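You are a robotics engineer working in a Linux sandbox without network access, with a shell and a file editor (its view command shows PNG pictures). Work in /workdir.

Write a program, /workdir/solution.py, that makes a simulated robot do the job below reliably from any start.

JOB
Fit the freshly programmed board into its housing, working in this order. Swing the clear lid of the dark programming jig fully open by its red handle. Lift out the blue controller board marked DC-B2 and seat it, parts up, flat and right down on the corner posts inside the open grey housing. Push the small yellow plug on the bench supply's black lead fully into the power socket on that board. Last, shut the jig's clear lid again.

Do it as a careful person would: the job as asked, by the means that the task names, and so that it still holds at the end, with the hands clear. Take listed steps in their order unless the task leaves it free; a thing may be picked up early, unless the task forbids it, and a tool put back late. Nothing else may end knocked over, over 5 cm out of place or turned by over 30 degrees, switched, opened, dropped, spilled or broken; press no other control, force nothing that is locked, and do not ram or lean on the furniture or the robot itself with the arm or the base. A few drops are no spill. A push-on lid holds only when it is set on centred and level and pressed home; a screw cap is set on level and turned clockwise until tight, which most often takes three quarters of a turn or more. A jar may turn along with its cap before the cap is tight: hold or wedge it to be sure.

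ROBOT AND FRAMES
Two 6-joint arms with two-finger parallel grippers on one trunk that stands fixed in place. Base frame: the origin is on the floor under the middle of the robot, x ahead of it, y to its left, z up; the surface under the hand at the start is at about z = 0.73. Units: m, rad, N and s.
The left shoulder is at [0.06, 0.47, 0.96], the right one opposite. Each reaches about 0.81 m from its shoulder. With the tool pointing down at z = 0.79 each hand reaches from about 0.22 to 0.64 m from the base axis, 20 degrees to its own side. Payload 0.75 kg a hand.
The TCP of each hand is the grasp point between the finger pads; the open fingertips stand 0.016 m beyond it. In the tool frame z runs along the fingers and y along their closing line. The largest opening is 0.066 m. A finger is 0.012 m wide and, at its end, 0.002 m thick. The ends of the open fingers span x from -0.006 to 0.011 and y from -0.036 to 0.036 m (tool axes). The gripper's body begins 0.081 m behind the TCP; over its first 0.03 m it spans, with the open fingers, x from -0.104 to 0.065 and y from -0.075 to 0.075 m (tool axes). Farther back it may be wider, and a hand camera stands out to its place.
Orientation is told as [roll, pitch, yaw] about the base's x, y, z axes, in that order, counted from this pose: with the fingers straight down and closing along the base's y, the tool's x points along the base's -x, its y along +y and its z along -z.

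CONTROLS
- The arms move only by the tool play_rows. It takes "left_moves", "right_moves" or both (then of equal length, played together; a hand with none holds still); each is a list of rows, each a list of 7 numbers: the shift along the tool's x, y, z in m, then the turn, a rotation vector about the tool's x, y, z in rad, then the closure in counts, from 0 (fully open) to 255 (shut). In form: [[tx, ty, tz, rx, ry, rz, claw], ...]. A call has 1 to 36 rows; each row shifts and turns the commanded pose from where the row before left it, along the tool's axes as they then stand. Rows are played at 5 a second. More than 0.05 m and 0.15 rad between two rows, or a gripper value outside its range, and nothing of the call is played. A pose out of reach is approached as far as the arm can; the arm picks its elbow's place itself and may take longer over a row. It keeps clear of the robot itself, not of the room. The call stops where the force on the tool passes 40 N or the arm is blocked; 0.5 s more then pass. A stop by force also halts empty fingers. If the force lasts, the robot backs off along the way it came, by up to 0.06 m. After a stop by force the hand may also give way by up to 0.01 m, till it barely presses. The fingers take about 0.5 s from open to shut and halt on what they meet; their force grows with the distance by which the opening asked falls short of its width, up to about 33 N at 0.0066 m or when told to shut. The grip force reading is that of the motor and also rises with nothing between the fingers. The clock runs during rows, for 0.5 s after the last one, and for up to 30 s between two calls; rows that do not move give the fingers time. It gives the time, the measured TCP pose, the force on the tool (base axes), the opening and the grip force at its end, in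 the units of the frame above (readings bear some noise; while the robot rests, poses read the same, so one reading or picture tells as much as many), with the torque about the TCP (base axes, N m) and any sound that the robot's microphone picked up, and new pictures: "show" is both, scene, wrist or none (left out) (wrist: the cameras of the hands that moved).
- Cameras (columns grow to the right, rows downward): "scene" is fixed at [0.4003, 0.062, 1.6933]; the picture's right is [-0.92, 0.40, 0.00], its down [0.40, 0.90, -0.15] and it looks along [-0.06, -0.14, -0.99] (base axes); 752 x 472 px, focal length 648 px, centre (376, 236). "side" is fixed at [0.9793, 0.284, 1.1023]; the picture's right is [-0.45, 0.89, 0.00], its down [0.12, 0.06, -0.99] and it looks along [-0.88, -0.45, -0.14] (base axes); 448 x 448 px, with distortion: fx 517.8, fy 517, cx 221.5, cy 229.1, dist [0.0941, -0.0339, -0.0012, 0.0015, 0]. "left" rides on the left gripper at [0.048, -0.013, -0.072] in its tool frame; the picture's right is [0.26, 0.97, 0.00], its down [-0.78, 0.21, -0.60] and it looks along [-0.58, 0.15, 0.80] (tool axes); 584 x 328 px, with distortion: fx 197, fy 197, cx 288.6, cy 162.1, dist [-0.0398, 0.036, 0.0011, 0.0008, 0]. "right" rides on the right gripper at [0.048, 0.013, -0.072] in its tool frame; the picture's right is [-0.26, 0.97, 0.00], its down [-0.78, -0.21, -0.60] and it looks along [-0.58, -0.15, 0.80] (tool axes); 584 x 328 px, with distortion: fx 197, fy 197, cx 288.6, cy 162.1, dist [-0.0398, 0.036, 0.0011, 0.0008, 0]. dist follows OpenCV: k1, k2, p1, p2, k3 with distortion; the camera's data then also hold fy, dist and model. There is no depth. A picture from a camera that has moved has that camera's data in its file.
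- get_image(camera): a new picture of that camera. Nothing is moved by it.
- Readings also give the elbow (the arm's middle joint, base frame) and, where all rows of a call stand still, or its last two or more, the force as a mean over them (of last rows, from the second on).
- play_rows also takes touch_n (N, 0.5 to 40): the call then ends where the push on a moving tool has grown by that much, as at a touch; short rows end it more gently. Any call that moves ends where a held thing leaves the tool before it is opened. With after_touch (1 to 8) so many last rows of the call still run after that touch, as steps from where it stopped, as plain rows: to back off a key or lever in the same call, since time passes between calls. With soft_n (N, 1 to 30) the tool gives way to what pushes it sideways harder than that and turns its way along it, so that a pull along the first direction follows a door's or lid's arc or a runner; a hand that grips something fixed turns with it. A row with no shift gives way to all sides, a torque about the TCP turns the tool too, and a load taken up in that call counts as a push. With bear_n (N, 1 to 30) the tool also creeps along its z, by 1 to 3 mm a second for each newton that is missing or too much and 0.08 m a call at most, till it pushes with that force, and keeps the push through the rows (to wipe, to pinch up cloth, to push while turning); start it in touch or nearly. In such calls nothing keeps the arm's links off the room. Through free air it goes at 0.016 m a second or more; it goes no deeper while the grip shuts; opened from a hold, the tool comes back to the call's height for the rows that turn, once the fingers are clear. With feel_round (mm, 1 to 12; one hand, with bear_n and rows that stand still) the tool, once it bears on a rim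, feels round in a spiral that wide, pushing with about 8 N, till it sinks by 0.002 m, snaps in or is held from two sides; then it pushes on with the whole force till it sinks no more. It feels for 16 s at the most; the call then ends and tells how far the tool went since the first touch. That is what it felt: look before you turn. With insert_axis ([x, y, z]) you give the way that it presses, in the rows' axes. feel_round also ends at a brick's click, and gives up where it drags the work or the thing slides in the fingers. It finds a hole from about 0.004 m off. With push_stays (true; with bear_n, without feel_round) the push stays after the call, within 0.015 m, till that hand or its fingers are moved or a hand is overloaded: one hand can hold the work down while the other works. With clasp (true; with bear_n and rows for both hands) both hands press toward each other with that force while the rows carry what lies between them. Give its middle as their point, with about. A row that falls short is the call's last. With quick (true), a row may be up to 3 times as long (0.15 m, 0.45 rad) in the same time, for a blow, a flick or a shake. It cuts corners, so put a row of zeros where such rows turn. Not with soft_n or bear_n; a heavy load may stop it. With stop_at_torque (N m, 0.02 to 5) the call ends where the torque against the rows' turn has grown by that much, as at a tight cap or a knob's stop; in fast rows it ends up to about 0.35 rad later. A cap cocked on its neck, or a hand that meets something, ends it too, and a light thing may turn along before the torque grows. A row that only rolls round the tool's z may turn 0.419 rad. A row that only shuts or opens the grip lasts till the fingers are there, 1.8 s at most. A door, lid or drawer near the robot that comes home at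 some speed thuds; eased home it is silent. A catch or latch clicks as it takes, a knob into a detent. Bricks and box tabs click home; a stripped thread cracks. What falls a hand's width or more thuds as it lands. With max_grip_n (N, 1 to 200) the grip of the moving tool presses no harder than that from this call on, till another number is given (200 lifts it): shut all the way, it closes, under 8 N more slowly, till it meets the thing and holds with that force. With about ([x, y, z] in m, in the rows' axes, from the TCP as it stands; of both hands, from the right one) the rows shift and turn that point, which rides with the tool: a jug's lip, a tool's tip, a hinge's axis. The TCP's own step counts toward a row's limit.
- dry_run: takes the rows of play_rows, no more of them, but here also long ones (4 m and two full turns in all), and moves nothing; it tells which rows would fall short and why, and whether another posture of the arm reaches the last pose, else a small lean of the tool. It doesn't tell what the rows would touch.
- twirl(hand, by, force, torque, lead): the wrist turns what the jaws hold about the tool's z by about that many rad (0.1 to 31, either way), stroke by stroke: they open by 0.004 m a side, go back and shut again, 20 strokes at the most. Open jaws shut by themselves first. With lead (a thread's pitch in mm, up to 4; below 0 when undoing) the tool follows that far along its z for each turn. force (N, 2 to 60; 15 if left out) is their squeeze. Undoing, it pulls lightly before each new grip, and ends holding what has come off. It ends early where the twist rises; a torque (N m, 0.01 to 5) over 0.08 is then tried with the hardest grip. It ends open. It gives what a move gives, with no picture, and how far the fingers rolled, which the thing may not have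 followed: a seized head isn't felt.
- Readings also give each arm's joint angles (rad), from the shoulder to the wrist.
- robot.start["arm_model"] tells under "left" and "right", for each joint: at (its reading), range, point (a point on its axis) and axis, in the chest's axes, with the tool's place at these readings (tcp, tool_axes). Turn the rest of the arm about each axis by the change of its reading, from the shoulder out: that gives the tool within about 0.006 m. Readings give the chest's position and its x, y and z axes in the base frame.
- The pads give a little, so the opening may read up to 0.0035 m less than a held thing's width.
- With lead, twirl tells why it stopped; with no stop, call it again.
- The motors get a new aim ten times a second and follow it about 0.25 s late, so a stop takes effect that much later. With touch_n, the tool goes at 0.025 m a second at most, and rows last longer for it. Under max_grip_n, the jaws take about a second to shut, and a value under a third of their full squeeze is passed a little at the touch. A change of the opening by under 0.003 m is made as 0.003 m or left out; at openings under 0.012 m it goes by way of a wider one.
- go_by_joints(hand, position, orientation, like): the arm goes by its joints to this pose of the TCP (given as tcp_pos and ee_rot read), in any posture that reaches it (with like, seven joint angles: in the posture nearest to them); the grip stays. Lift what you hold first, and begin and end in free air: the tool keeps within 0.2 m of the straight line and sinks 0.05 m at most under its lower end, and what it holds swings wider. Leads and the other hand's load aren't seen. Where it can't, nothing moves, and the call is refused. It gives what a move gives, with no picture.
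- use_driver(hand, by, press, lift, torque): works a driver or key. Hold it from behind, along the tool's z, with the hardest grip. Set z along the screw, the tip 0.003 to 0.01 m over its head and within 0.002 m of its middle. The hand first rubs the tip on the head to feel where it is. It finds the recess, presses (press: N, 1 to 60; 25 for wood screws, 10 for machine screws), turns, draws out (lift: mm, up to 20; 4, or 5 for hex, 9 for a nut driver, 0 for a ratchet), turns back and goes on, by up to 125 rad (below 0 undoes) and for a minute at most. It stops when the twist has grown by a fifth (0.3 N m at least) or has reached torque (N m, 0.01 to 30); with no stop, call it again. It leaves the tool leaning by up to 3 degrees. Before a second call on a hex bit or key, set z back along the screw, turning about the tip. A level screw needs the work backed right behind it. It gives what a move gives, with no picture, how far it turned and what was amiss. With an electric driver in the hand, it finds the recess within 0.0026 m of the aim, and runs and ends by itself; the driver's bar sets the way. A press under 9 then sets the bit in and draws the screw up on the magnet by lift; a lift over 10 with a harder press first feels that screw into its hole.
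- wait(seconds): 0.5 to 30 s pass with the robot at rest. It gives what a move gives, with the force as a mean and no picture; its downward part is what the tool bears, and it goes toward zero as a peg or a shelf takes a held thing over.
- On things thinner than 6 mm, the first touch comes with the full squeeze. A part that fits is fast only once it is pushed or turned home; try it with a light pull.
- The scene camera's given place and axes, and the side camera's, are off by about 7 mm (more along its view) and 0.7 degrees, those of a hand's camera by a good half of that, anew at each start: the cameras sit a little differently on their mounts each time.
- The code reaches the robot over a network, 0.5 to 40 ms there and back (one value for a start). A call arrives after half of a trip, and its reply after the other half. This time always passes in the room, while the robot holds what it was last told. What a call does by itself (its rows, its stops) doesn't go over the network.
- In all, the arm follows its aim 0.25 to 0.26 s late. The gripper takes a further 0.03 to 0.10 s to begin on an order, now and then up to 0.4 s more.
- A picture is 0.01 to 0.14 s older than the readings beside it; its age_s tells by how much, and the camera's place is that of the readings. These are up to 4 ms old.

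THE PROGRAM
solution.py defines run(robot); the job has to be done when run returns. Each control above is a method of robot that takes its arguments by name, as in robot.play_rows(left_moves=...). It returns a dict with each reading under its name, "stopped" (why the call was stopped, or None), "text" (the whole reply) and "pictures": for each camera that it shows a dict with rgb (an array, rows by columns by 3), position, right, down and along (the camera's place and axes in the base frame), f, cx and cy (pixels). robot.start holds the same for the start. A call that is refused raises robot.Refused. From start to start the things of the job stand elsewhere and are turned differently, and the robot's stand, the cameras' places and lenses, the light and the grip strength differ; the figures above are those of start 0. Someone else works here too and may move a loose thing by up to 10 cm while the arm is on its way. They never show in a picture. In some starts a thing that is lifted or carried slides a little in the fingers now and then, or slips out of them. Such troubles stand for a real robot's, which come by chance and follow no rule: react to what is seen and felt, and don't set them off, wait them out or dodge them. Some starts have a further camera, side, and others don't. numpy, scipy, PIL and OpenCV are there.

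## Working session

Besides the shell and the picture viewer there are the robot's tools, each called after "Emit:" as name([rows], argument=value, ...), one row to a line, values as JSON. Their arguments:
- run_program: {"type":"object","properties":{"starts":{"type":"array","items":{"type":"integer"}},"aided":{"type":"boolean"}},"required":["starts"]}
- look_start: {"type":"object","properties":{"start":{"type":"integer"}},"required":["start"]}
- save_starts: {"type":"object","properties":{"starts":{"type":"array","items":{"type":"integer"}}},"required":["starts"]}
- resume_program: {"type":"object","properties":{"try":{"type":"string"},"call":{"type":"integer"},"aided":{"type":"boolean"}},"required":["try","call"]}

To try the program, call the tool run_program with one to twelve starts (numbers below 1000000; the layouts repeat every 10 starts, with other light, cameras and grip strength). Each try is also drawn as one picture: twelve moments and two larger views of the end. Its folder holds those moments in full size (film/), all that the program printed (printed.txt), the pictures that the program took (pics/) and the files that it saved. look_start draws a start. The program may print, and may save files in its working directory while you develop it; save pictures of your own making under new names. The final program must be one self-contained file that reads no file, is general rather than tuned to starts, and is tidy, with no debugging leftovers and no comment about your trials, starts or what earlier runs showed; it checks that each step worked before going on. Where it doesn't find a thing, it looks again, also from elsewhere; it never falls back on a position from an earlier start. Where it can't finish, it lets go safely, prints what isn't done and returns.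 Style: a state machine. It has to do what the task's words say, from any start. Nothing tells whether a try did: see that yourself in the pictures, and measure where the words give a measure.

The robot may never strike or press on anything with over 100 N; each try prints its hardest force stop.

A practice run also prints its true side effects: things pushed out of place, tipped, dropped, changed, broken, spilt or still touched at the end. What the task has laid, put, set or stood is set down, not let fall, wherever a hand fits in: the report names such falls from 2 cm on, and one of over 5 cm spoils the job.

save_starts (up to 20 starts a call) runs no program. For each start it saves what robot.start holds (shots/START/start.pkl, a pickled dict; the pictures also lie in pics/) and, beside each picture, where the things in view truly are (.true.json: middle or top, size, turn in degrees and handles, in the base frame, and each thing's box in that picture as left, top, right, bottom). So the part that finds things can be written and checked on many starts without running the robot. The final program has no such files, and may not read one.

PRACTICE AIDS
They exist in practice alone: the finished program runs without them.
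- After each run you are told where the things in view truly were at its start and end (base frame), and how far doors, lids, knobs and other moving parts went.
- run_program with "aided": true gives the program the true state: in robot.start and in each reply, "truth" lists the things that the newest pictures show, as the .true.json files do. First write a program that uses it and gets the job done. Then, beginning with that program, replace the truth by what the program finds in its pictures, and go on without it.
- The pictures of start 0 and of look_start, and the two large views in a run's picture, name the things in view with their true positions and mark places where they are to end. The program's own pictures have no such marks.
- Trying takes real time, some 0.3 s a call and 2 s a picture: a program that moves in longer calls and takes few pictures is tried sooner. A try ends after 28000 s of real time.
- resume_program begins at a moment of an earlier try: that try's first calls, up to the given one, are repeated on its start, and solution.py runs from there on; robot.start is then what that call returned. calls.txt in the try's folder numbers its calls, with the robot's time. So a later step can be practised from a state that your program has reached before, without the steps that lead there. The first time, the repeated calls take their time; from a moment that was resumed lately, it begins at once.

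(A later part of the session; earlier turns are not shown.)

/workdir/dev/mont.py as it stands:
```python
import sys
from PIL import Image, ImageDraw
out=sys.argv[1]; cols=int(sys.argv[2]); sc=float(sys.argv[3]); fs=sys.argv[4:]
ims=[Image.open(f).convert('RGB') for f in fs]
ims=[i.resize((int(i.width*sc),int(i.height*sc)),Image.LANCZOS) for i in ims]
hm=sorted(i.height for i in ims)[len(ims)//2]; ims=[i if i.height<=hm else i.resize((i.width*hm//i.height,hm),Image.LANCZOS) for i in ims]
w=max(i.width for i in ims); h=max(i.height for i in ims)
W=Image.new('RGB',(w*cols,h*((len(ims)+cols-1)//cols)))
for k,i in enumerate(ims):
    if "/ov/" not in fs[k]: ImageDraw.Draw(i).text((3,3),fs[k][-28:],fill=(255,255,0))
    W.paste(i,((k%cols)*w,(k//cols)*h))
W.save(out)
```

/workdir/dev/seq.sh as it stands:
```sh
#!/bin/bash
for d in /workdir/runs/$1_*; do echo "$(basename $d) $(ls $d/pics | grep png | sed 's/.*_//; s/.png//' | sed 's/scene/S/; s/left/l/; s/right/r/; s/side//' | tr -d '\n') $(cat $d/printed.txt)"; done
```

Emit:
run_program(starts=[600,601,602,603,604,605,606,607,608,609], aided=false)

```text
start 600: the program ran to its end; ended at 438 s after 217 calls; force stops 0; side effects: none; picture: runs/048_start600/film.png
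truly, at the start (base frame, m): programming jig lid middle [0.487, 0.036, 0.843], turned to -0.0 degrees (shut 0.0, open 95.0); controller board middle [0.484, 0.039, 0.823], turned -135.0 degrees; controller housing top [0.375, -0.12, 0.741], turned -135.0 degrees; supply lead plug middle [0.441, -0.17, 0.748], turned -67.0 degrees; controller housing middle [0.375, -0.12, 0.746], turned -135.0 degrees; programming jig power button middle [0.367, 0.038, 0.758], slid to -0.0 (shut 0.0, open 0.002); firmware dial middle [0.396, 0.078, 0.76], turned to 0.0 degrees (shut 0.0, open 90.0); jig test key middle [0.45, 0.121, 0.75], slid to -0.0 (shut 0.0, open 0.002); housing cover middle [0.12, -0.262, 0.734], turned -135.0 degrees; programming jig middle [0.491, 0.032, 0.788], turned -135.0 degrees; memory chip middle [0.365, -0.314, 0.734], turned -138.0 degrees; jig program key middle [0.477, 0.148, 0.75], slid to -0.0 (shut 0.0, open 0.002); memory chip middle [0.333, -0.346, 0.734], turned -135.0 degrees; memory chip middle [0.301, -0.378, 0.734], turned -132.0 degrees; programming jig cord middle [0.537, -0.094, 0.746]; programming jig plug middle [0.558, -0.163, 0.751], turned -135.0 degrees
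truly, at the end (base frame, m): programming jig lid middle [0.487, 0.038, 0.843], turned to -0.0 degrees (shut 0.0, open 95.0); controller board middle [0.379, -0.118, 0.747], turned -135.0 degrees; controller housing top [0.378, -0.118, 0.741], turned -135.0 degrees; supply lead plug middle [0.401, -0.099, 0.772], turned -77.0 degrees; memory chip middle [0.301, -0.378, 0.734], turned -132.0 degrees; memory chip middle [0.333, -0.346, 0.734], turned -135.0 degrees; memory chip middle [0.365, -0.314, 0.734], turned -138.0 degrees; chip erase key middle [0.448, -0.479, 0.762], slid to -0.0 (shut 0.0, open 0.002); terminal screwdriver middle [0.409, -0.381, 0.738], turned -140.0 degrees; chip write key middle [0.473, -0.453, 0.762], slid to -0.0 (shut 0.0, open 0.002); lithium cell middle [0.218, -0.464, 0.739], turned -133.0 degrees; lithium cell middle [0.25, -0.496, 0.739], turned -135.0 degrees; lithium cell middle [0.183, -0.428, 0.739], turned -131.0 degrees; chip socket lever middle [0.51, -0.547, 0.814], turned to 85.0 degrees (shut 0.0, open 85.0); charger start key middle [0.358, -0.569, 0.76], slid to -0.0 (shut 0.0, open 0.002); charger storage key middle [0.322, -0.604, 0.76], slid to -0.0 (shut 0.0, open 0.002)
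truly, parts that move: programming jig lid turns from 0 (shut) to 95 (open) degrees: -0 at the start, -0 to 95 on the way, -0 at the end; programming jig power button slides from 0 (shut) to 2 (open) mm: -0 at the start, -0 to -0 on the way, -0 at the end; firmware dial turns from 0 (shut) to 90 (open) degrees: 0 at the start, 0 to 0 on the way, 0 at the end; jig test key slides from 0 (shut) to 2 (open) mm: -0 at the start, -0 to -0 on the way, -0 at the end; jig program key slides from 0 (shut) to 2 (open) mm: -0 at the start, -0 to -0 on the way, -0 at the end; chip erase key slides from 0 (shut) to 2 (open) mm: -0 at the start, -0 to -0 on the way, -0 at the end; chip write key slides from 0 (shut) to 2 (open) mm: -0 at the start, -0 to -0 on the way, -0 at the end; chip socket lever turns from 0 (shut) to 85 (open) degrees: 85 at the start, 85 to 85 on the way, 85 at the end

start 601: the program ran to its end; ended at 323 s after 157 calls; force stops 0; side effects: none; picture: runs/048_start601/film.png
truly, at the start (base frame, m): programming jig lid middle [0.522, 0.072, 0.843], turned to -0.0 degrees (shut 0.0, open 95.0); controller board middle [0.52, 0.074, 0.823], turned -135.0 degrees; controller housing top [0.41, -0.085, 0.741], turned -135.0 degrees; supply lead plug middle [0.443, -0.199, 0.748], turned 125.0 degrees; firmware dial middle [0.431, 0.114, 0.76], turned to 0.0 degrees (shut 0.0, open 90.0); programming jig power button middle [0.403, 0.074, 0.758], slid to -0.0 (shut 0.0, open 0.002); jig test key middle [0.485, 0.157, 0.75], slid to -0.0 (shut 0.0, open 0.002); controller housing middle [0.41, -0.085, 0.746], turned -135.0 degrees; jig program key middle [0.512, 0.183, 0.75], slid to -0.0 (shut 0.0, open 0.002); programming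 jig middle [0.527, 0.067, 0.788], turned -135.0 degrees; housing cover middle [0.156, -0.226, 0.734], turned -135.0 degrees
truly, at the end (base frame, m): programming jig lid middle [0.522, 0.072, 0.843], turned to -0.0 degrees (shut 0.0, open 95.0); controller board middle [0.41, -0.083, 0.747], turned -136.0 degrees; controller housing top [0.41, -0.085, 0.741], turned -135.0 degrees; supply lead plug middle [0.433, -0.064, 0.772], turned 71.0 degrees; memory chip middle [0.337, -0.342, 0.734], turned -132.0 degrees; memory chip middle [0.368, -0.31, 0.734], turned -135.0 degrees; lithium cell middle [0.254, -0.428, 0.739], turned -133.0 degrees; lithium cell middle [0.218, -0.393, 0.739], turned -131.0 degrees; lithium cell middle [0.286, -0.46, 0.739], turned -135.0 degrees; memory chip middle [0.4, -0.279, 0.734], turned -138.0 degrees; chip erase key middle [0.483, -0.443, 0.762], slid to -0.0 (shut 0.0, open 0.002); charger start key middle [0.393, -0.533, 0.76], slid to -0.0 (shut 0.0, open 0.002); terminal screwdriver middle [0.444, -0.346, 0.738], turned -140.0 degrees; chip write key middle [0.508, -0.418, 0.762], slid to -0.0 (shut 0.0, open 0.002); charger storage key middle [0.358, -0.569, 0.76], slid to -0.0 (shut 0.0, open 0.002); chip socket lever middle [0.546, -0.512, 0.814], turned to 85.0 degrees (shut 0.0, open 85.0)
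truly, parts that move: programming jig lid turns from 0 (shut) to 95 (open) degrees: -0 at the start, -0 to 95 on the way, -0 at the end; firmware dial turns from 0 (shut) to 90 (open) degrees: 0 at the start, 0 to 0 on the way, 0 at the end; programming jig power button slides from 0 (shut) to 2 (open) mm: -0 at the start, -0 to -0 on the way, -0 at the end; jig test key slides from 0 (shut) to 2 (open) mm: -0 at the start, -0 to -0 on the way, -0 at the end; jig program key slides from 0 (shut) to 2 (open) mm: -0 at the start, -0 to -0 on the way, -0 at the end; chip erase key slides from 0 (shut) to 2 (open) mm: -0 at the start, -0 to -0 on the way, -0 at the end; charger start key slides from 0 (shut) to 2 (open) mm: -0 at the start, -0 to -0 on the way, -0 at the end; chip write key slides from 0 (shut) to 2 (open) mm: -0 at the start, -0 to -0 on the way, -0 at the end

start 602: the program ran to its end; ended at 314 s after 153 calls; force stops 0; side effects: none; picture: runs/048_start602/film.png
truly, at the start (base frame, m): programming jig lid middle [0.522, 0.072, 0.843], turned to -0.0 degrees (shut 0.0, open 95.0); controller board middle [0.52, 0.074, 0.823], turned -135.0 degrees; controller housing top [0.41, -0.085, 0.741], turned -135.0 degrees; supply lead plug middle [0.542, -0.17, 0.748], turned -1.0 degrees; controller housing middle [0.41, -0.085, 0.746], turned -135.0 degrees; programming jig power button middle [0.403, 0.074, 0.758], slid to -0.0 (shut 0.0, open 0.002); firmware dial middle [0.431, 0.114, 0.76], turned to 0.0 degrees (shut 0.0, open 90.0); housing cover middle [0.156, -0.226, 0.734], turned -135.0 degrees; jig test key middle [0.485, 0.157, 0.75], slid to -0.0 (shut 0.0, open 0.002); memory chip middle [0.4, -0.279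, 0.734], turned -138.0 degrees; programming jig middle [0.527, 0.067, 0.788], turned -135.0 degrees; memory chip middle [0.368, -0.31, 0.734], turned -135.0 degrees; memory chip middle [0.337, -0.342, 0.734], turned -132.0 degrees
truly, at the end (base frame, m): programming jig lid middle [0.522, 0.073, 0.843], turned to -0.0 degrees (shut 0.0, open 95.0); controller board middle [0.413, -0.084, 0.747], turned -135.0 degrees; controller housing top [0.41, -0.084, 0.741], turned -135.0 degrees; supply lead plug middle [0.436, -0.064, 0.772], turned -42.0 degrees; memory chip middle [0.337, -0.342, 0.734], turned -132.0 degrees; lithium cell middle [0.254, -0.428, 0.739], turned -133.0 degrees; memory chip middle [0.368, -0.31, 0.734], turned -135.0 degrees; lithium cell middle [0.286, -0.46, 0.739], turned -135.0 degrees; lithium cell middle [0.218, -0.393, 0.739], turned -131.0 degrees; memory chip middle [0.4, -0.279, 0.734], turned -138.0 degrees; chip erase key middle [0.483, -0.443, 0.762], slid to -0.0 (shut 0.0, open 0.002); charger start key middle [0.393, -0.533, 0.76], slid to -0.0 (shut 0.0, open 0.002); chip write key middle [0.508, -0.418, 0.762], slid to -0.0 (shut 0.0, open 0.002); terminal screwdriver middle [0.444, -0.346, 0.738], turned -140.0 degrees; charger storage key middle [0.358, -0.569, 0.76], slid to -0.0 (shut 0.0, open 0.002); chip socket jaw middle [0.537, -0.481, 0.77], slid to 0.0034 (shut 0.0, open 0.003)
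truly, parts that move: programming jig lid turns from 0 (shut) to 95 (open) degrees: -0 at the start, -0 to 95 on the way, -0 at the end; programming jig power button slides from 0 (shut) to 2 (open) mm: -0 at the start, -0 to -0 on the way, -0 at the end; firmware dial turns from 0 (shut) to 90 (open) degrees: 0 at the start, 0 to 0 on the way, 0 at the end; jig test key slides from 0 (shut) to 2 (open) mm: -0 at the start, -0 to -0 on the way, -0 at the end; chip erase key slides from 0 (shut) to 2 (open) mm: -0 at the start, -0 to -0 on the way, -0 at the end; charger start key slides from 0 (shut) to 2 (open) mm: -0 at the start, -0 to -0 on the way, -0 at the end; chip write key slides from 0 (shut) to 2 (open) mm: -0 at the start, -0 to -0 on the way, -0 at the end; charger storage key slides from 0 (shut) to 2 (open) mm: -0 at the start, -0 to -0 on the way, -0 at the end

start 603: the program ran to its end; ended at 335 s after 167 calls; force stops 0; side effects: none; picture: runs/048_start603/film.png
truly, at the start (base frame, m): programming jig lid middle [0.452, 0.001, 0.843], turned to -0.0 degrees (shut 0.0, open 95.0); controller board middle [0.449, 0.004, 0.823], turned -135.0 degrees; controller housing top [0.339, -0.156, 0.741], turned -135.0 degrees; supply lead plug middle [0.44, -0.271, 0.748], turned -122.0 degrees; jig spring pins middle [0.449, 0.004, 0.813], slid to 0.0012 (shut 0.0, open 0.001); firmware dial middle [0.36, 0.043, 0.76], turned to 0.0 degrees (shut 0.0, open 90.0); programming jig power button middle [0.332, 0.003, 0.758], slid to -0.0 (shut 0.0, open 0.002); controller housing middle [0.339, -0.156, 0.746], turned -135.0 degrees; jig test key middle [0.415, 0.086, 0.75], slid to -0.0 (shut 0.0, open 0.002); programming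 jig middle [0.456, -0.004, 0.788], turned -135.0 degrees; jig program key middle [0.442, 0.113, 0.75], slid to -0.0 (shut 0.0, open 0.002); programming jig plug middle [0.523, -0.198, 0.751], turned -135.0 degrees; programming jig cord middle [0.501, -0.129, 0.746]; memory chip middle [0.33, -0.349, 0.734], turned -138.0 degrees; memory chip middle [0.298, -0.381, 0.734], turned -135.0 degrees; terminal screwdriver middle [0.373, -0.416, 0.738], turned -140.0 degrees
truly, at the end (base frame, m): programming jig lid middle [0.451, 0.003, 0.843], turned to -0.0 degrees (shut 0.0, open 95.0); controller board middle [0.343, -0.151, 0.747], turned -135.0 degrees; controller housing top [0.341, -0.153, 0.741], turned -135.0 degrees; supply lead plug middle [0.365, -0.131, 0.772], turned -174.0 degrees; memory chip middle [0.298, -0.381, 0.734], turned -135.0 degrees; memory chip middle [0.33, -0.349, 0.734], turned -138.0 degrees; memory chip middle [0.266, -0.413, 0.734], turned -132.0 degrees; terminal screwdriver middle [0.373, -0.416, 0.738], turned -140.0 degrees; chip write key middle [0.438, -0.489, 0.762], slid to -0.0 (shut 0.0, open 0.002); chip erase key middle [0.412, -0.514, 0.762], slid to -0.0 (shut 0.0, open 0.002); chip socket lever middle [0.475, -0.583, 0.814], turned to 85.0 degrees (shut 0.0, open 85.0); lithium cell middle [0.183, -0.499, 0.739], turned -133.0 degrees; chip socket jaw middle [0.467, -0.552, 0.77], slid to 0.0034 (shut 0.0, open 0.003); lithium cell middle [0.215, -0.531, 0.739], turned -135.0 degrees; lithium cell middle [0.148, -0.464, 0.739], turned -131.0 degrees; charger start key middle [0.322, -0.604, 0.76], slid to -0.0 (shut 0.0, open 0.002)
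truly, parts that move: programming jig lid turns from 0 (shut) to 95 (open) degrees: -0 at the start, -0 to 95 on the way, -0 at the end; jig spring pins slides from 0 (shut) to 1 (open) mm: 1.2 at the start, -0 to 1.2 on the way, -0 at the end; firmware dial turns from 0 (shut) to 90 (open) degrees: 0 at the start, 0 to 0 on the way, 0 at the end; programming jig power button slides from 0 (shut) to 2 (open) mm: -0 at the start, -0 to -0 on the way, -0 at the end; jig test key slides from 0 (shut) to 2 (open) mm: -0 at the start, -0 to -0 on the way, -0 at the end; jig program key slides from 0 (shut) to 2 (open) mm: -0 at the start, -0 to -0 on the way, -0 at the end; chip write key slides from 0 (shut) to 2 (open) mm: -0 at the start, -0 to -0 on the way, -0 at the end; chip erase key slides from 0 (shut) to 2 (open) mm: -0 at the start, -0 to -0 on the way, -0 at the end

start 604: the program ran to its end; ended at 317 s after 158 calls; force stops 0; side effects: none; picture: runs/048_start604/film.png
truly, at the start (base frame, m): programming jig lid middle [0.487, 0.036, 0.843], turned to -0.0 degrees (shut 0.0, open 95.0); controller board middle [0.484, 0.039, 0.823], turned -135.0 degrees; controller housing top [0.375, -0.12, 0.741], turned -135.0 degrees; supply lead plug middle [0.433, -0.291, 0.748], turned -3.0 degrees; programming jig power button middle [0.367, 0.038, 0.758], slid to -0.0 (shut 0.0, open 0.002); firmware dial middle [0.396, 0.078, 0.76], turned to 0.0 degrees (shut 0.0, open 90.0); controller housing middle [0.375, -0.12, 0.746], turned -135.0 degrees; jig test key middle [0.45, 0.121, 0.75], slid to -0.0 (shut 0.0, open 0.002); programming jig middle [0.491, 0.032, 0.788], turned -135.0 degrees; memory chip middle [0.365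, -0.314, 0.734], turned -138.0 degrees; jig program key middle [0.477, 0.148, 0.75], slid to -0.0 (shut 0.0, open 0.002); memory chip middle [0.333, -0.346, 0.734], turned -135.0 degrees; memory chip middle [0.301, -0.378, 0.734], turned -132.0 degrees; housing cover middle [0.12, -0.262, 0.734], turned -135.0 degrees; programming jig plug middle [0.558, -0.163, 0.751], turned -135.0 degrees; terminal screwdriver middle [0.409, -0.381, 0.738], turned -140.0 degrees
truly, at the end (base frame, m): programming jig lid middle [0.487, 0.037, 0.843], turned to -0.0 degrees (shut 0.0, open 95.0); controller board middle [0.376, -0.118, 0.747], turned -134.0 degrees; controller housing top [0.375, -0.118, 0.741], turned -135.0 degrees; supply lead plug middle [0.398, -0.097, 0.772], turned -34.0 degrees; memory chip middle [0.301, -0.378, 0.734], turned -132.0 degrees; memory chip middle [0.333, -0.346, 0.734], turned -135.0 degrees; memory chip middle [0.365, -0.314, 0.734], turned -138.0 degrees; terminal screwdriver middle [0.409, -0.381, 0.738], turned -140.0 degrees; lithium cell middle [0.218, -0.464, 0.739], turned -133.0 degrees; lithium cell middle [0.183, -0.428, 0.739], turned -131.0 degrees; chip erase key middle [0.448, -0.479, 0.762], slid to -0.0 (shut 0.0, open 0.002); lithium cell middle [0.25, -0.496, 0.739], turned -135.0 degrees; chip write key middle [0.473, -0.453, 0.762], slid to -0.0 (shut 0.0, open 0.002); charger start key middle [0.358, -0.569, 0.76], slid to -0.0 (shut 0.0, open 0.002); chip socket lever middle [0.51, -0.547, 0.814], turned to 85.0 degrees (shut 0.0, open 85.0); housing cover middle [0.12, -0.262, 0.734], turned -135.0 degrees
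truly, parts that move: programming jig lid turns from 0 (shut) to 95 (open) degrees: -0 at the start, -0 to 95 on the way, -0 at the end; programming jig power button slides from 0 (shut) to 2 (open) mm: -0 at the start, -0 to -0 on the way, -0 at the end; firmware dial turns from 0 (shut) to 90 (open) degrees: 0 at the start, 0 to 0 on the way, 0 at the end; jig test key slides from 0 (shut) to 2 (open) mm: -0 at the start, -0 to -0 on the way, -0 at the end; jig program key slides from 0 (shut) to 2 (open) mm: -0 at the start, -0 to -0 on the way, -0 at the end; chip erase key slides from 0 (shut) to 2 (open) mm: -0 at the start, -0 to -0 on the way, -0 at the end; chip write key slides from 0 (shut) to 2 (open) mm: -0 at the start, -0 to -0 on the way, -0 at the end; chip socket lever turns from 0 (shut) to 85 (open) degrees: 85 at the start, 85 to 85 on the way, 85 at the end

start 605: the program ran to its end; ended at 341 s after 160 calls; force stops 0; side effects: none; picture: runs/048_start605/film.png
truly, at the start (base frame, m): programming jig lid middle [0.522, 0.072, 0.843], turned to -0.0 degrees (shut 0.0, open 95.0); controller board middle [0.52, 0.074, 0.823], turned -135.0 degrees; controller housing top [0.41, -0.085, 0.741], turned -135.0 degrees; supply lead plug middle [0.624, -0.174, 0.748], turned 128.0 degrees; programming jig power button middle [0.403, 0.074, 0.758], slid to -0.0 (shut 0.0, open 0.002); firmware dial middle [0.431, 0.114, 0.76], turned to 0.0 degrees (shut 0.0, open 90.0); controller housing middle [0.41, -0.085, 0.746], turned -135.0 degrees; housing cover middle [0.156, -0.226, 0.734], turned -135.0 degrees; jig test key middle [0.485, 0.157, 0.75], slid to -0.0 (shut 0.0, open 0.002); memory chip middle [0.4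, -0.279, 0.734], turned -138.0 degrees; programming jig middle [0.527, 0.067, 0.788], turned -135.0 degrees; memory chip middle [0.368, -0.31, 0.734], turned -135.0 degrees; memory chip middle [0.337, -0.342, 0.734], turned -132.0 degrees; lithium cell middle [0.218, -0.393, 0.739], turned -131.0 degrees
truly, at the end (base frame, m): programming jig lid middle [0.523, 0.077, 0.843], turned to -0.0 degrees (shut 0.0, open 95.0); controller board middle [0.409, -0.082, 0.747], turned -134.0 degrees; controller housing top [0.41, -0.084, 0.741], turned -134.0 degrees; supply lead plug middle [0.432, -0.062, 0.772], turned 136.0 degrees; memory chip middle [0.337, -0.342, 0.734], turned -132.0 degrees; lithium cell middle [0.254, -0.428, 0.739], turned -133.0 degrees; memory chip middle [0.368, -0.31, 0.734], turned -135.0 degrees; lithium cell middle [0.218, -0.393, 0.739], turned -131.0 degrees; lithium cell middle [0.286, -0.46, 0.739], turned -135.0 degrees; memory chip middle [0.4, -0.279, 0.734], turned -138.0 degrees; chip erase key middle [0.483, -0.443, 0.762], slid to -0.0 (shut 0.0, open 0.002); charger start key middle [0.393, -0.533, 0.76], slid to -0.0 (shut 0.0, open 0.002); chip write key middle [0.508, -0.418, 0.762], slid to -0.0 (shut 0.0, open 0.002); terminal screwdriver middle [0.444, -0.346, 0.738], turned -140.0 degrees; charger storage key middle [0.358, -0.569, 0.76], slid to -0.0 (shut 0.0, open 0.002); housing cover middle [0.156, -0.226, 0.734], turned -135.0 degrees
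truly, parts that move: programming jig lid turns from 0 (shut) to 95 (open) degrees: -0 at the start, -0 to 95 on the way, -0 at the end; programming jig power button slides from 0 (shut) to 2 (open) mm: -0 at the start, -0 to -0 on the way, -0 at the end; firmware dial turns from 0 (shut) to 90 (open) degrees: 0 at the start, 0 to 0 on the way, 0 at the end; jig test key slides from 0 (shut) to 2 (open) mm: -0 at the start, -0 to -0 on the way, -0 at the end; chip erase key slides from 0 (shut) to 2 (open) mm: -0 at the start, -0 to -0 on the way, -0 at the end; charger start key slides from 0 (shut) to 2 (open) mm: -0 at the start, -0 to -0 on the way, -0 at the end; chip write key slides from 0 (shut) to 2 (open) mm: -0 at the start, -0 to -0 on the way, -0 at the end; charger storage key slides from 0 (shut) to 2 (open) mm: -0 at the start, -0 to -0 on the way, -0 at the end

start 606: the program ran to its end; ended at 333 s after 159 calls; force stops 0; side effects: none; picture: runs/048_start606/film.png
truly, at the start (base frame, m): programming jig lid middle [0.558, 0.036, 0.843], turned to -0.0 degrees (shut 0.0, open 95.0); controller board middle [0.555, 0.039, 0.823], turned -135.0 degrees; controller housing top [0.446, -0.12, 0.741], turned -135.0 degrees; supply lead plug middle [0.558, -0.238, 0.748], turned -11.0 degrees; housing cover middle [0.191, -0.262, 0.734], turned -135.0 degrees; controller housing middle [0.446, -0.12, 0.746], turned -135.0 degrees; programming jig power button middle [0.438, 0.039, 0.758], slid to -0.0 (shut 0.0, open 0.002); firmware dial middle [0.466, 0.078, 0.76], turned to 0.0 degrees (shut 0.0, open 90.0); memory chip middle [0.436, -0.314, 0.734], turned -138.0 degrees; memory chip middle [0.404, -0.346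, 0.734], turned -135.0 degrees; jig test key middle [0.521, 0.121, 0.75], slid to -0.0 (shut 0.0, open 0.002)
truly, at the end (base frame, m): programming jig lid middle [0.558, 0.037, 0.843], turned to -0.0 degrees (shut 0.0, open 95.0); controller board middle [0.449, -0.117, 0.747], turned -137.0 degrees; controller housing top [0.448, -0.118, 0.741], turned -136.0 degrees; supply lead plug middle [0.473, -0.098, 0.772], turned -35.0 degrees; memory chip middle [0.372, -0.378, 0.734], turned -132.0 degrees; lithium cell middle [0.254, -0.428, 0.739], turned -131.0 degrees; memory chip middle [0.404, -0.346, 0.734], turned -135.0 degrees; lithium cell middle [0.289, -0.464, 0.739], turned -133.0 degrees; memory chip middle [0.436, -0.314, 0.734], turned -138.0 degrees; housing cover middle [0.191, -0.262, 0.734], turned -135.0 degrees; lithium cell middle [0.321, -0.496, 0.739], turned -135.0 degrees; terminal screwdriver middle [0.48, -0.381, 0.738], turned -140.0 degrees; chip erase key middle [0.518, -0.479, 0.762], slid to -0.0 (shut 0.0, open 0.002); charger start key middle [0.429, -0.568, 0.76], slid to -0.0 (shut 0.0, open 0.002); chip write key middle [0.544, -0.453, 0.762], slid to -0.0 (shut 0.0, open 0.002); key fob middle [0.173, -0.538, 0.733], turned -120.0 degrees
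truly, parts that move: programming jig lid turns from 0 (shut) to 95 (open) degrees: -0 at the start, -0 to 95 on the way, -0 at the end; programming jig power button slides from 0 (shut) to 2 (open) mm: -0 at the start, -0 to -0 on the way, -0 at the end; firmware dial turns from 0 (shut) to 90 (open) degrees: 0 at the start, 0 to 0 on the way, 0 at the end; jig test key slides from 0 (shut) to 2 (open) mm: -0 at the start, -0 to -0 on the way, -0 at the end; chip erase key slides from 0 (shut) to 2 (open) mm: -0 at the start, -0 to -0 on the way, -0 at the end; charger start key slides from 0 (shut) to 2 (open) mm: -0 at the start, -0 to -0 on the way, -0 at the end; chip write key slides from 0 (shut) to 2 (open) mm: -0 at the start, -0 to -0 on the way, -0 at the end; jig program key slides from 0 (shut) to 2 (open) mm: -0 at the start, -0 to -0 on the way, -0 at the end

start 607: the program ran to its end; ended at 328 s after 160 calls; force stops 0; side effects: none; picture: runs/048_start607/film.png
truly, at the start (base frame, m): programming jig lid middle [0.522, 0.072, 0.843], turned to -0.0 degrees (shut 0.0, open 95.0); controller board middle [0.52, 0.074, 0.823], turned -135.0 degrees; controller housing top [0.41, -0.085, 0.741], turned -135.0 degrees; supply lead plug middle [0.548, -0.312, 0.748], turned -66.0 degrees; programming jig power button middle [0.403, 0.074, 0.758], slid to -0.0 (shut 0.0, open 0.002); firmware dial middle [0.431, 0.114, 0.76], turned to 0.0 degrees (shut 0.0, open 90.0); controller housing middle [0.41, -0.085, 0.746], turned -135.0 degrees; memory chip middle [0.4, -0.279, 0.734], turned -138.0 degrees; memory chip middle [0.368, -0.31, 0.734], turned -135.0 degrees; housing cover middle [0.156, -0.226, 0.734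], turned -135.0 degrees; memory chip middle [0.337, -0.342, 0.734], turned -132.0 degrees; jig test key middle [0.485, 0.157, 0.75], slid to -0.0 (shut 0.0, open 0.002); programming jig middle [0.527, 0.067, 0.788], turned -135.0 degrees; terminal screwdriver middle [0.444, -0.346, 0.738], turned -140.0 degrees; lithium cell middle [0.218, -0.393, 0.739], turned -131.0 degrees; programming jig plug middle [0.594, -0.127, 0.751], turned -135.0 degrees
truly, at the end (base frame, m): programming jig lid middle [0.518, 0.075, 0.843], turned to -0.0 degrees (shut 0.0, open 95.0); controller board middle [0.41, -0.082, 0.747], turned -134.0 degrees; controller housing top [0.409, -0.084, 0.741], turned -135.0 degrees; supply lead plug middle [0.432, -0.062, 0.772], turned -72.0 degrees; memory chip middle [0.337, -0.342, 0.734], turned -132.0 degrees; lithium cell middle [0.254, -0.428, 0.739], turned -133.0 degrees; lithium cell middle [0.218, -0.393, 0.739], turned -131.0 degrees; memory chip middle [0.368, -0.31, 0.734], turned -135.0 degrees; lithium cell middle [0.286, -0.46, 0.739], turned -135.0 degrees; memory chip middle [0.4, -0.279, 0.734], turned -138.0 degrees; chip erase key middle [0.483, -0.443, 0.762], slid to -0.0 (shut 0.0, open 0.002); charger start key middle [0.393, -0.533, 0.76], slid to -0.0 (shut 0.0, open 0.002); terminal screwdriver middle [0.444, -0.346, 0.738], turned -140.0 degrees; chip write key middle [0.508, -0.418, 0.762], slid to -0.0 (shut 0.0, open 0.002); charger storage key middle [0.358, -0.569, 0.76], slid to -0.0 (shut 0.0, open 0.002); housing cover middle [0.156, -0.226, 0.734], turned -135.0 degrees
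truly, parts that move: programming jig lid turns from 0 (shut) to 95 (open) degrees: -0 at the start, -0 to 95 on the way, -0 at the end; programming jig power button slides from 0 (shut) to 2 (open) mm: -0 at the start, -0 to -0 on the way, -0 at the end; firmware dial turns from 0 (shut) to 90 (open) degrees: 0 at the start, 0 to 0 on the way, 0 at the end; jig test key slides from 0 (shut) to 2 (open) mm: -0 at the start, -0 to -0 on the way, -0 at the end; charger start key slides from 0 (shut) to 2 (open) mm: -0 at the start, -0 to -0 on the way, -0 at the end; chip erase key slides from 0 (shut) to 2 (open) mm: -0 at the start, -0 to -0 on the way, -0 at the end; chip write key slides from 0 (shut) to 2 (open) mm: -0 at the start, -0 to -0 on the way, -0 at the end; charger storage key slides from 0 (shut) to 2 (open) mm: -0 at the start, -0 to -0 on the way, -0 at the end

start 608: the program ran to its end; ended at 385 s after 189 calls; force stops 0; side effects: none; picture: runs/048_start608/film.png
truly, at the start (base frame, m): programming jig lid middle [0.487, 0.036, 0.843], turned to -0.0 degrees (shut 0.0, open 95.0); controller board middle [0.484, 0.039, 0.823], turned -135.0 degrees; controller housing top [0.375, -0.12, 0.741], turned -135.0 degrees; supply lead plug middle [0.417, -0.246, 0.748], turned -105.0 degrees; programming jig power button middle [0.367, 0.039, 0.758], slid to -0.0 (shut 0.0, open 0.002); firmware dial middle [0.395, 0.078, 0.76], turned to 0.0 degrees (shut 0.0, open 90.0); controller housing middle [0.375, -0.12, 0.746], turned -135.0 degrees; jig test key middle [0.45, 0.121, 0.75], slid to -0.0 (shut 0.0, open 0.002); programming jig middle [0.491, 0.032, 0.788], turned -135.0 degrees; jig program key middle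 [0.477, 0.148, 0.75], slid to -0.0 (shut 0.0, open 0.002); housing cover middle [0.12, -0.262, 0.734], turned -135.0 degrees; memory chip middle [0.365, -0.314, 0.734], turned -138.0 degrees; memory chip middle [0.333, -0.346, 0.734], turned -135.0 degrees; memory chip middle [0.301, -0.378, 0.734], turned -132.0 degrees; programming jig cord middle [0.536, -0.094, 0.745]; programming jig plug middle [0.558, -0.163, 0.751], turned -135.0 degrees
truly, at the end (base frame, m): programming jig lid middle [0.487, 0.038, 0.843], turned to -0.0 degrees (shut 0.0, open 95.0); controller board middle [0.376, -0.119, 0.747], turned -136.0 degrees; controller housing top [0.376, -0.119, 0.741], turned -135.0 degrees; supply lead plug middle [0.399, -0.099, 0.772], turned -87.0 degrees; memory chip middle [0.333, -0.346, 0.734], turned -135.0 degrees; memory chip middle [0.301, -0.378, 0.734], turned -132.0 degrees; memory chip middle [0.365, -0.314, 0.734], turned -138.0 degrees; terminal screwdriver middle [0.409, -0.381, 0.738], turned -140.0 degrees; lithium cell middle [0.183, -0.428, 0.739], turned -131.0 degrees; lithium cell middle [0.219, -0.464, 0.739], turned -133.0 degrees; chip erase key middle [0.448, -0.479, 0.762], slid to -0.0 (shut 0.0, open 0.002); lithium cell middle [0.251, -0.496, 0.739], turned -135.0 degrees; chip write key middle [0.473, -0.453, 0.762], slid to -0.0 (shut 0.0, open 0.002); charger start key middle [0.358, -0.568, 0.76], slid to -0.0 (shut 0.0, open 0.002); chip socket lever middle [0.51, -0.547, 0.814], turned to 85.0 degrees (shut 0.0, open 85.0); housing cover middle [0.12, -0.262, 0.734], turned -135.0 degrees
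truly, parts that move: programming jig lid turns from 0 (shut) to 95 (open) degrees: -0 at the start, -0 to 95 on the way, -0 at the end; programming jig power button slides from 0 (shut) to 2 (open) mm: -0 at the start, -0 to -0 on the way, -0 at the end; firmware dial turns from 0 (shut) to 90 (open) degrees: 0 at the start, 0 to 0 on the way, 0 at the end; jig test key slides from 0 (shut) to 2 (open) mm: -0 at the start, -0 to -0 on the way, -0 at the end; jig program key slides from 0 (shut) to 2 (open) mm: -0 at the start, -0 to -0 on the way, -0 at the end; chip erase key slides from 0 (shut) to 2 (open) mm: -0 at the start, -0 to -0 on the way, -0 at the end; chip write key slides from 0 (shut) to 2 (open) mm: -0 at the start, -0 to -0 on the way, -0 at the end; charger start key slides from 0 (shut) to 2 (open) mm: -0 at the start, -0 to -0 on the way, -0 at the end

start 609: the program ran to its end; ended at 321 s after 154 calls; force stops 0; side effects: none; picture: runs/048_start609/film.png
truly, at the start (base frame, m): programming jig lid middle [0.522, 0.072, 0.843], turned to -0.0 degrees (shut 0.0, open 95.0); controller board middle [0.52, 0.074, 0.823], turned -135.0 degrees; controller housing top [0.41, -0.085, 0.741], turned -135.0 degrees; supply lead plug middle [0.412, -0.236, 0.748], turned -61.0 degrees; controller housing middle [0.41, -0.085, 0.746], turned -135.0 degrees; programming jig power button middle [0.403, 0.074, 0.758], slid to -0.0 (shut 0.0, open 0.002); firmware dial middle [0.431, 0.114, 0.76], turned to 0.0 degrees (shut 0.0, open 90.0); housing cover middle [0.156, -0.226, 0.734], turned -135.0 degrees; memory chip middle [0.4, -0.279, 0.734], turned -138.0 degrees; memory chip middle [0.368, -0.31, 0.734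], turned -135.0 degrees; programming jig middle [0.527, 0.067, 0.788], turned -135.0 degrees; memory chip middle [0.337, -0.342, 0.734], turned -132.0 degrees
truly, at the end (base frame, m): programming jig lid middle [0.522, 0.073, 0.843], turned to -0.0 degrees (shut 0.0, open 95.0); controller board middle [0.412, -0.083, 0.747], turned -137.0 degrees; controller housing top [0.411, -0.084, 0.741], turned -136.0 degrees; supply lead plug middle [0.435, -0.063, 0.772], turned -80.0 degrees; memory chip middle [0.337, -0.342, 0.734], turned -132.0 degrees; lithium cell middle [0.254, -0.428, 0.739], turned -133.0 degrees; lithium cell middle [0.219, -0.393, 0.739], turned -131.0 degrees; memory chip middle [0.368, -0.31, 0.734], turned -135.0 degrees; lithium cell middle [0.286, -0.46, 0.739], turned -135.0 degrees; memory chip middle [0.4, -0.279, 0.734], turned -138.0 degrees; chip erase key middle [0.483, -0.443, 0.762], slid to -0.0 (shut 0.0, open 0.002); charger start key middle [0.393, -0.533, 0.76], slid to -0.0 (shut 0.0, open 0.002); chip write key middle [0.508, -0.418, 0.762], slid to -0.0 (shut 0.0, open 0.002); terminal screwdriver middle [0.444, -0.345, 0.738], turned -140.0 degrees; charger storage key middle [0.358, -0.568, 0.76], slid to -0.0 (shut 0.0, open 0.002); chip socket lever middle [0.546, -0.512, 0.814], turned to 85.0 degrees (shut 0.0, open 85.0)
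truly, parts that move: programming jig lid turns from 0 (shut) to 95 (open) degrees: -0 at the start, -0 to 95 on the way, -0 at the end; programming jig power button slides from 0 (shut) to 2 (open) mm: -0 at the start, -0 to -0 on the way, -0 at the end; firmware dial turns from 0 (shut) to 90 (open) degrees: 0 at the start, 0 to 0 on the way, 0 at the end; chip erase key slides from 0 (shut) to 2 (open) mm: -0 at the start, -0 to -0 on the way, -0 at the end; charger start key slides from 0 (shut) to 2 (open) mm: -0 at the start, -0 to -0 on the way, -0 at the end; chip write key slides from 0 (shut) to 2 (open) mm: -0 at the start, -0 to -0 on the way, -0 at the end; charger storage key slides from 0 (shut) to 2 (open) mm: -0 at the start, -0 to -0 on the way, -0 at the end; chip socket lever turns from 0 (shut) to 85 (open) degrees: 85 at the start, 85 to 85 on the way, 85 at the end
```

```bash
cd /workdir; md5sum solution.py runs/048_start600/solution.py; dev/seq.sh 048; for s in 600 608; do echo "== $s"; ls runs/048_start$s/pics | grep png | tr '\n' ' ' | sed 's/.png//g; s/_left/l/g; s/_right/r/g; s/_scene/S/g'; echo; done
```

```text
bc07187a33ee07be500749569a417066  solution.py
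bc07187a33ee07be500749569a417066  runs/048_start600/solution.py
048_start600 lrSSSllrrrSSlllllllllllrrSrrrrrrrrrrrrrrrrrrrrrSrrrS 
048_start601 lrSSSllrrrSSlllllllllllrrSrrrrrrrrrrrrSrrrS 
048_start602 lrSSSllrrrSSlllllllllllrrSrrrrrrrrrrrrSrrrS 
048_start603 lrSSSllrrrSSlllllllllllrrSrrrrrrrrrrrrrrrSrrrS 
048_start604 lrSSSllrrrSSlllllllllllrrSrrrrrrrrrrrrSrrrS 
048_start605 lrSSSllrrrSSlllllllllllrrSrrrrrrrrrrrrSrrrS 
048_start606 lrSSSllrrrSSlllllllllllrrSrrrrrrrrrrrrSrrrS 
048_start607 lrSSSllrrrSSlllllllllllrrSrrrrrrrrrrrrSrrrS 
048_start608 lrSSSllrrrSSllllllSSrrrrrrrrrrrrrSrrrrrrrrrrrrrrrSrrrS 
048_start609 lrSSSllrrrSSlllllllllllrrSrrrrrrrrrrrrSrrrS 
== 600
000l 000r 000S 000_side 004S 005S 008l 011l 022r 025r 027r 065S 066S 068l 073l 078l 083l 084l 088l 093l 095l 100l 102l 108l 123r 125r 127S 129r 131r 134r 137r 139r 141r 144r 148r 150r 153r 171r 173r 177r 195r 197r 199r 208r 210r 213r 227r 229r 231S 234r 236r 238r 256S 
== 608
000l 000r 000S 000_side 004S 005S 008l 011l 022r 025r 027r 064S 065S 067l 071l 074l 076l 077l 081l 090S 091S 093r 099r 101r 105r 107r 110r 115r 117r 120r 122r 124r 135r 137r 139S 141r 143r 146r 149r 151r 153r 157r 161r 165r 168r 174r 176r 179r 195r 197r 199S 202r 204r 206r 225S 
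```

```bash
cd /workdir && P=runs/048_start608/pics; Q=runs/048_start600/pics; python3 dev/mont.py view/a.png 4 0.62 $P/081_left.png $P/090_scene.png $P/093_right.png $P/135_right.png $Q/153_right.png $Q/177_right.png $Q/213_right.png $Q/227_right.png; sed -n 58,72p runs/048_start608/calls.txt | tr '\n' ';'; grep -n -i -E "start [0-9]|run [0-9]|trial|debug|truth|open\(|pickle|TODO" solution.py | head; head -14 solution.py
```

```text
58 126.5 s get_image;59 128.3 s play_rows;60 130.7 s play_rows;61 130.7 s get_image;62 132.1 s play_rows;63 134.9 s play_rows;64 135.8 s play_rows;65 137.6 s play_rows;66 139.9 s play_rows;67 143.9 s play_rows;68 145.6 s play_rows;69 145.7 s get_image;70 145.7 s get_image;71 152.3 s play_rows;72 152.3 s get_image;255:    def misses(trial):
256:        seen = view.project(carry(inverse(view.pose) @ trial, rows[:, :3]))
1172:    def check_open(self):
"""Moves the programmed board from its jig into its housing, plugs the supply lead in and shuts the jig."""
from collections import Counter
from contextlib import suppress
from functools import cache

import cv2
import numpy as np
from scipy import ndimage
from scipy.spatial.transform import Rotation

DEG = np.pi / 180
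EX, EY, UP = np.eye(3)
TABLE = 0.73
```

View /workdir/view/a.png

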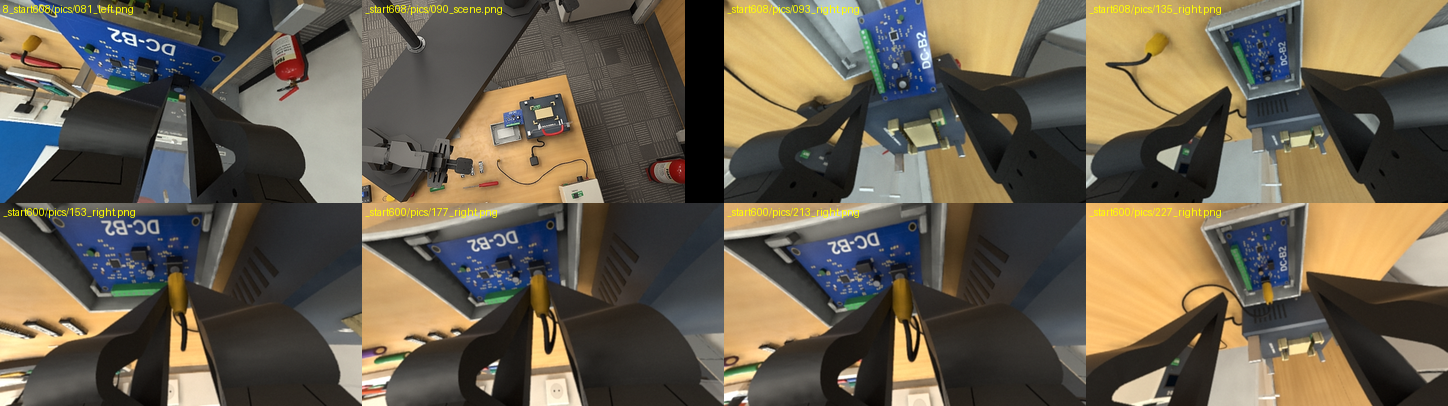

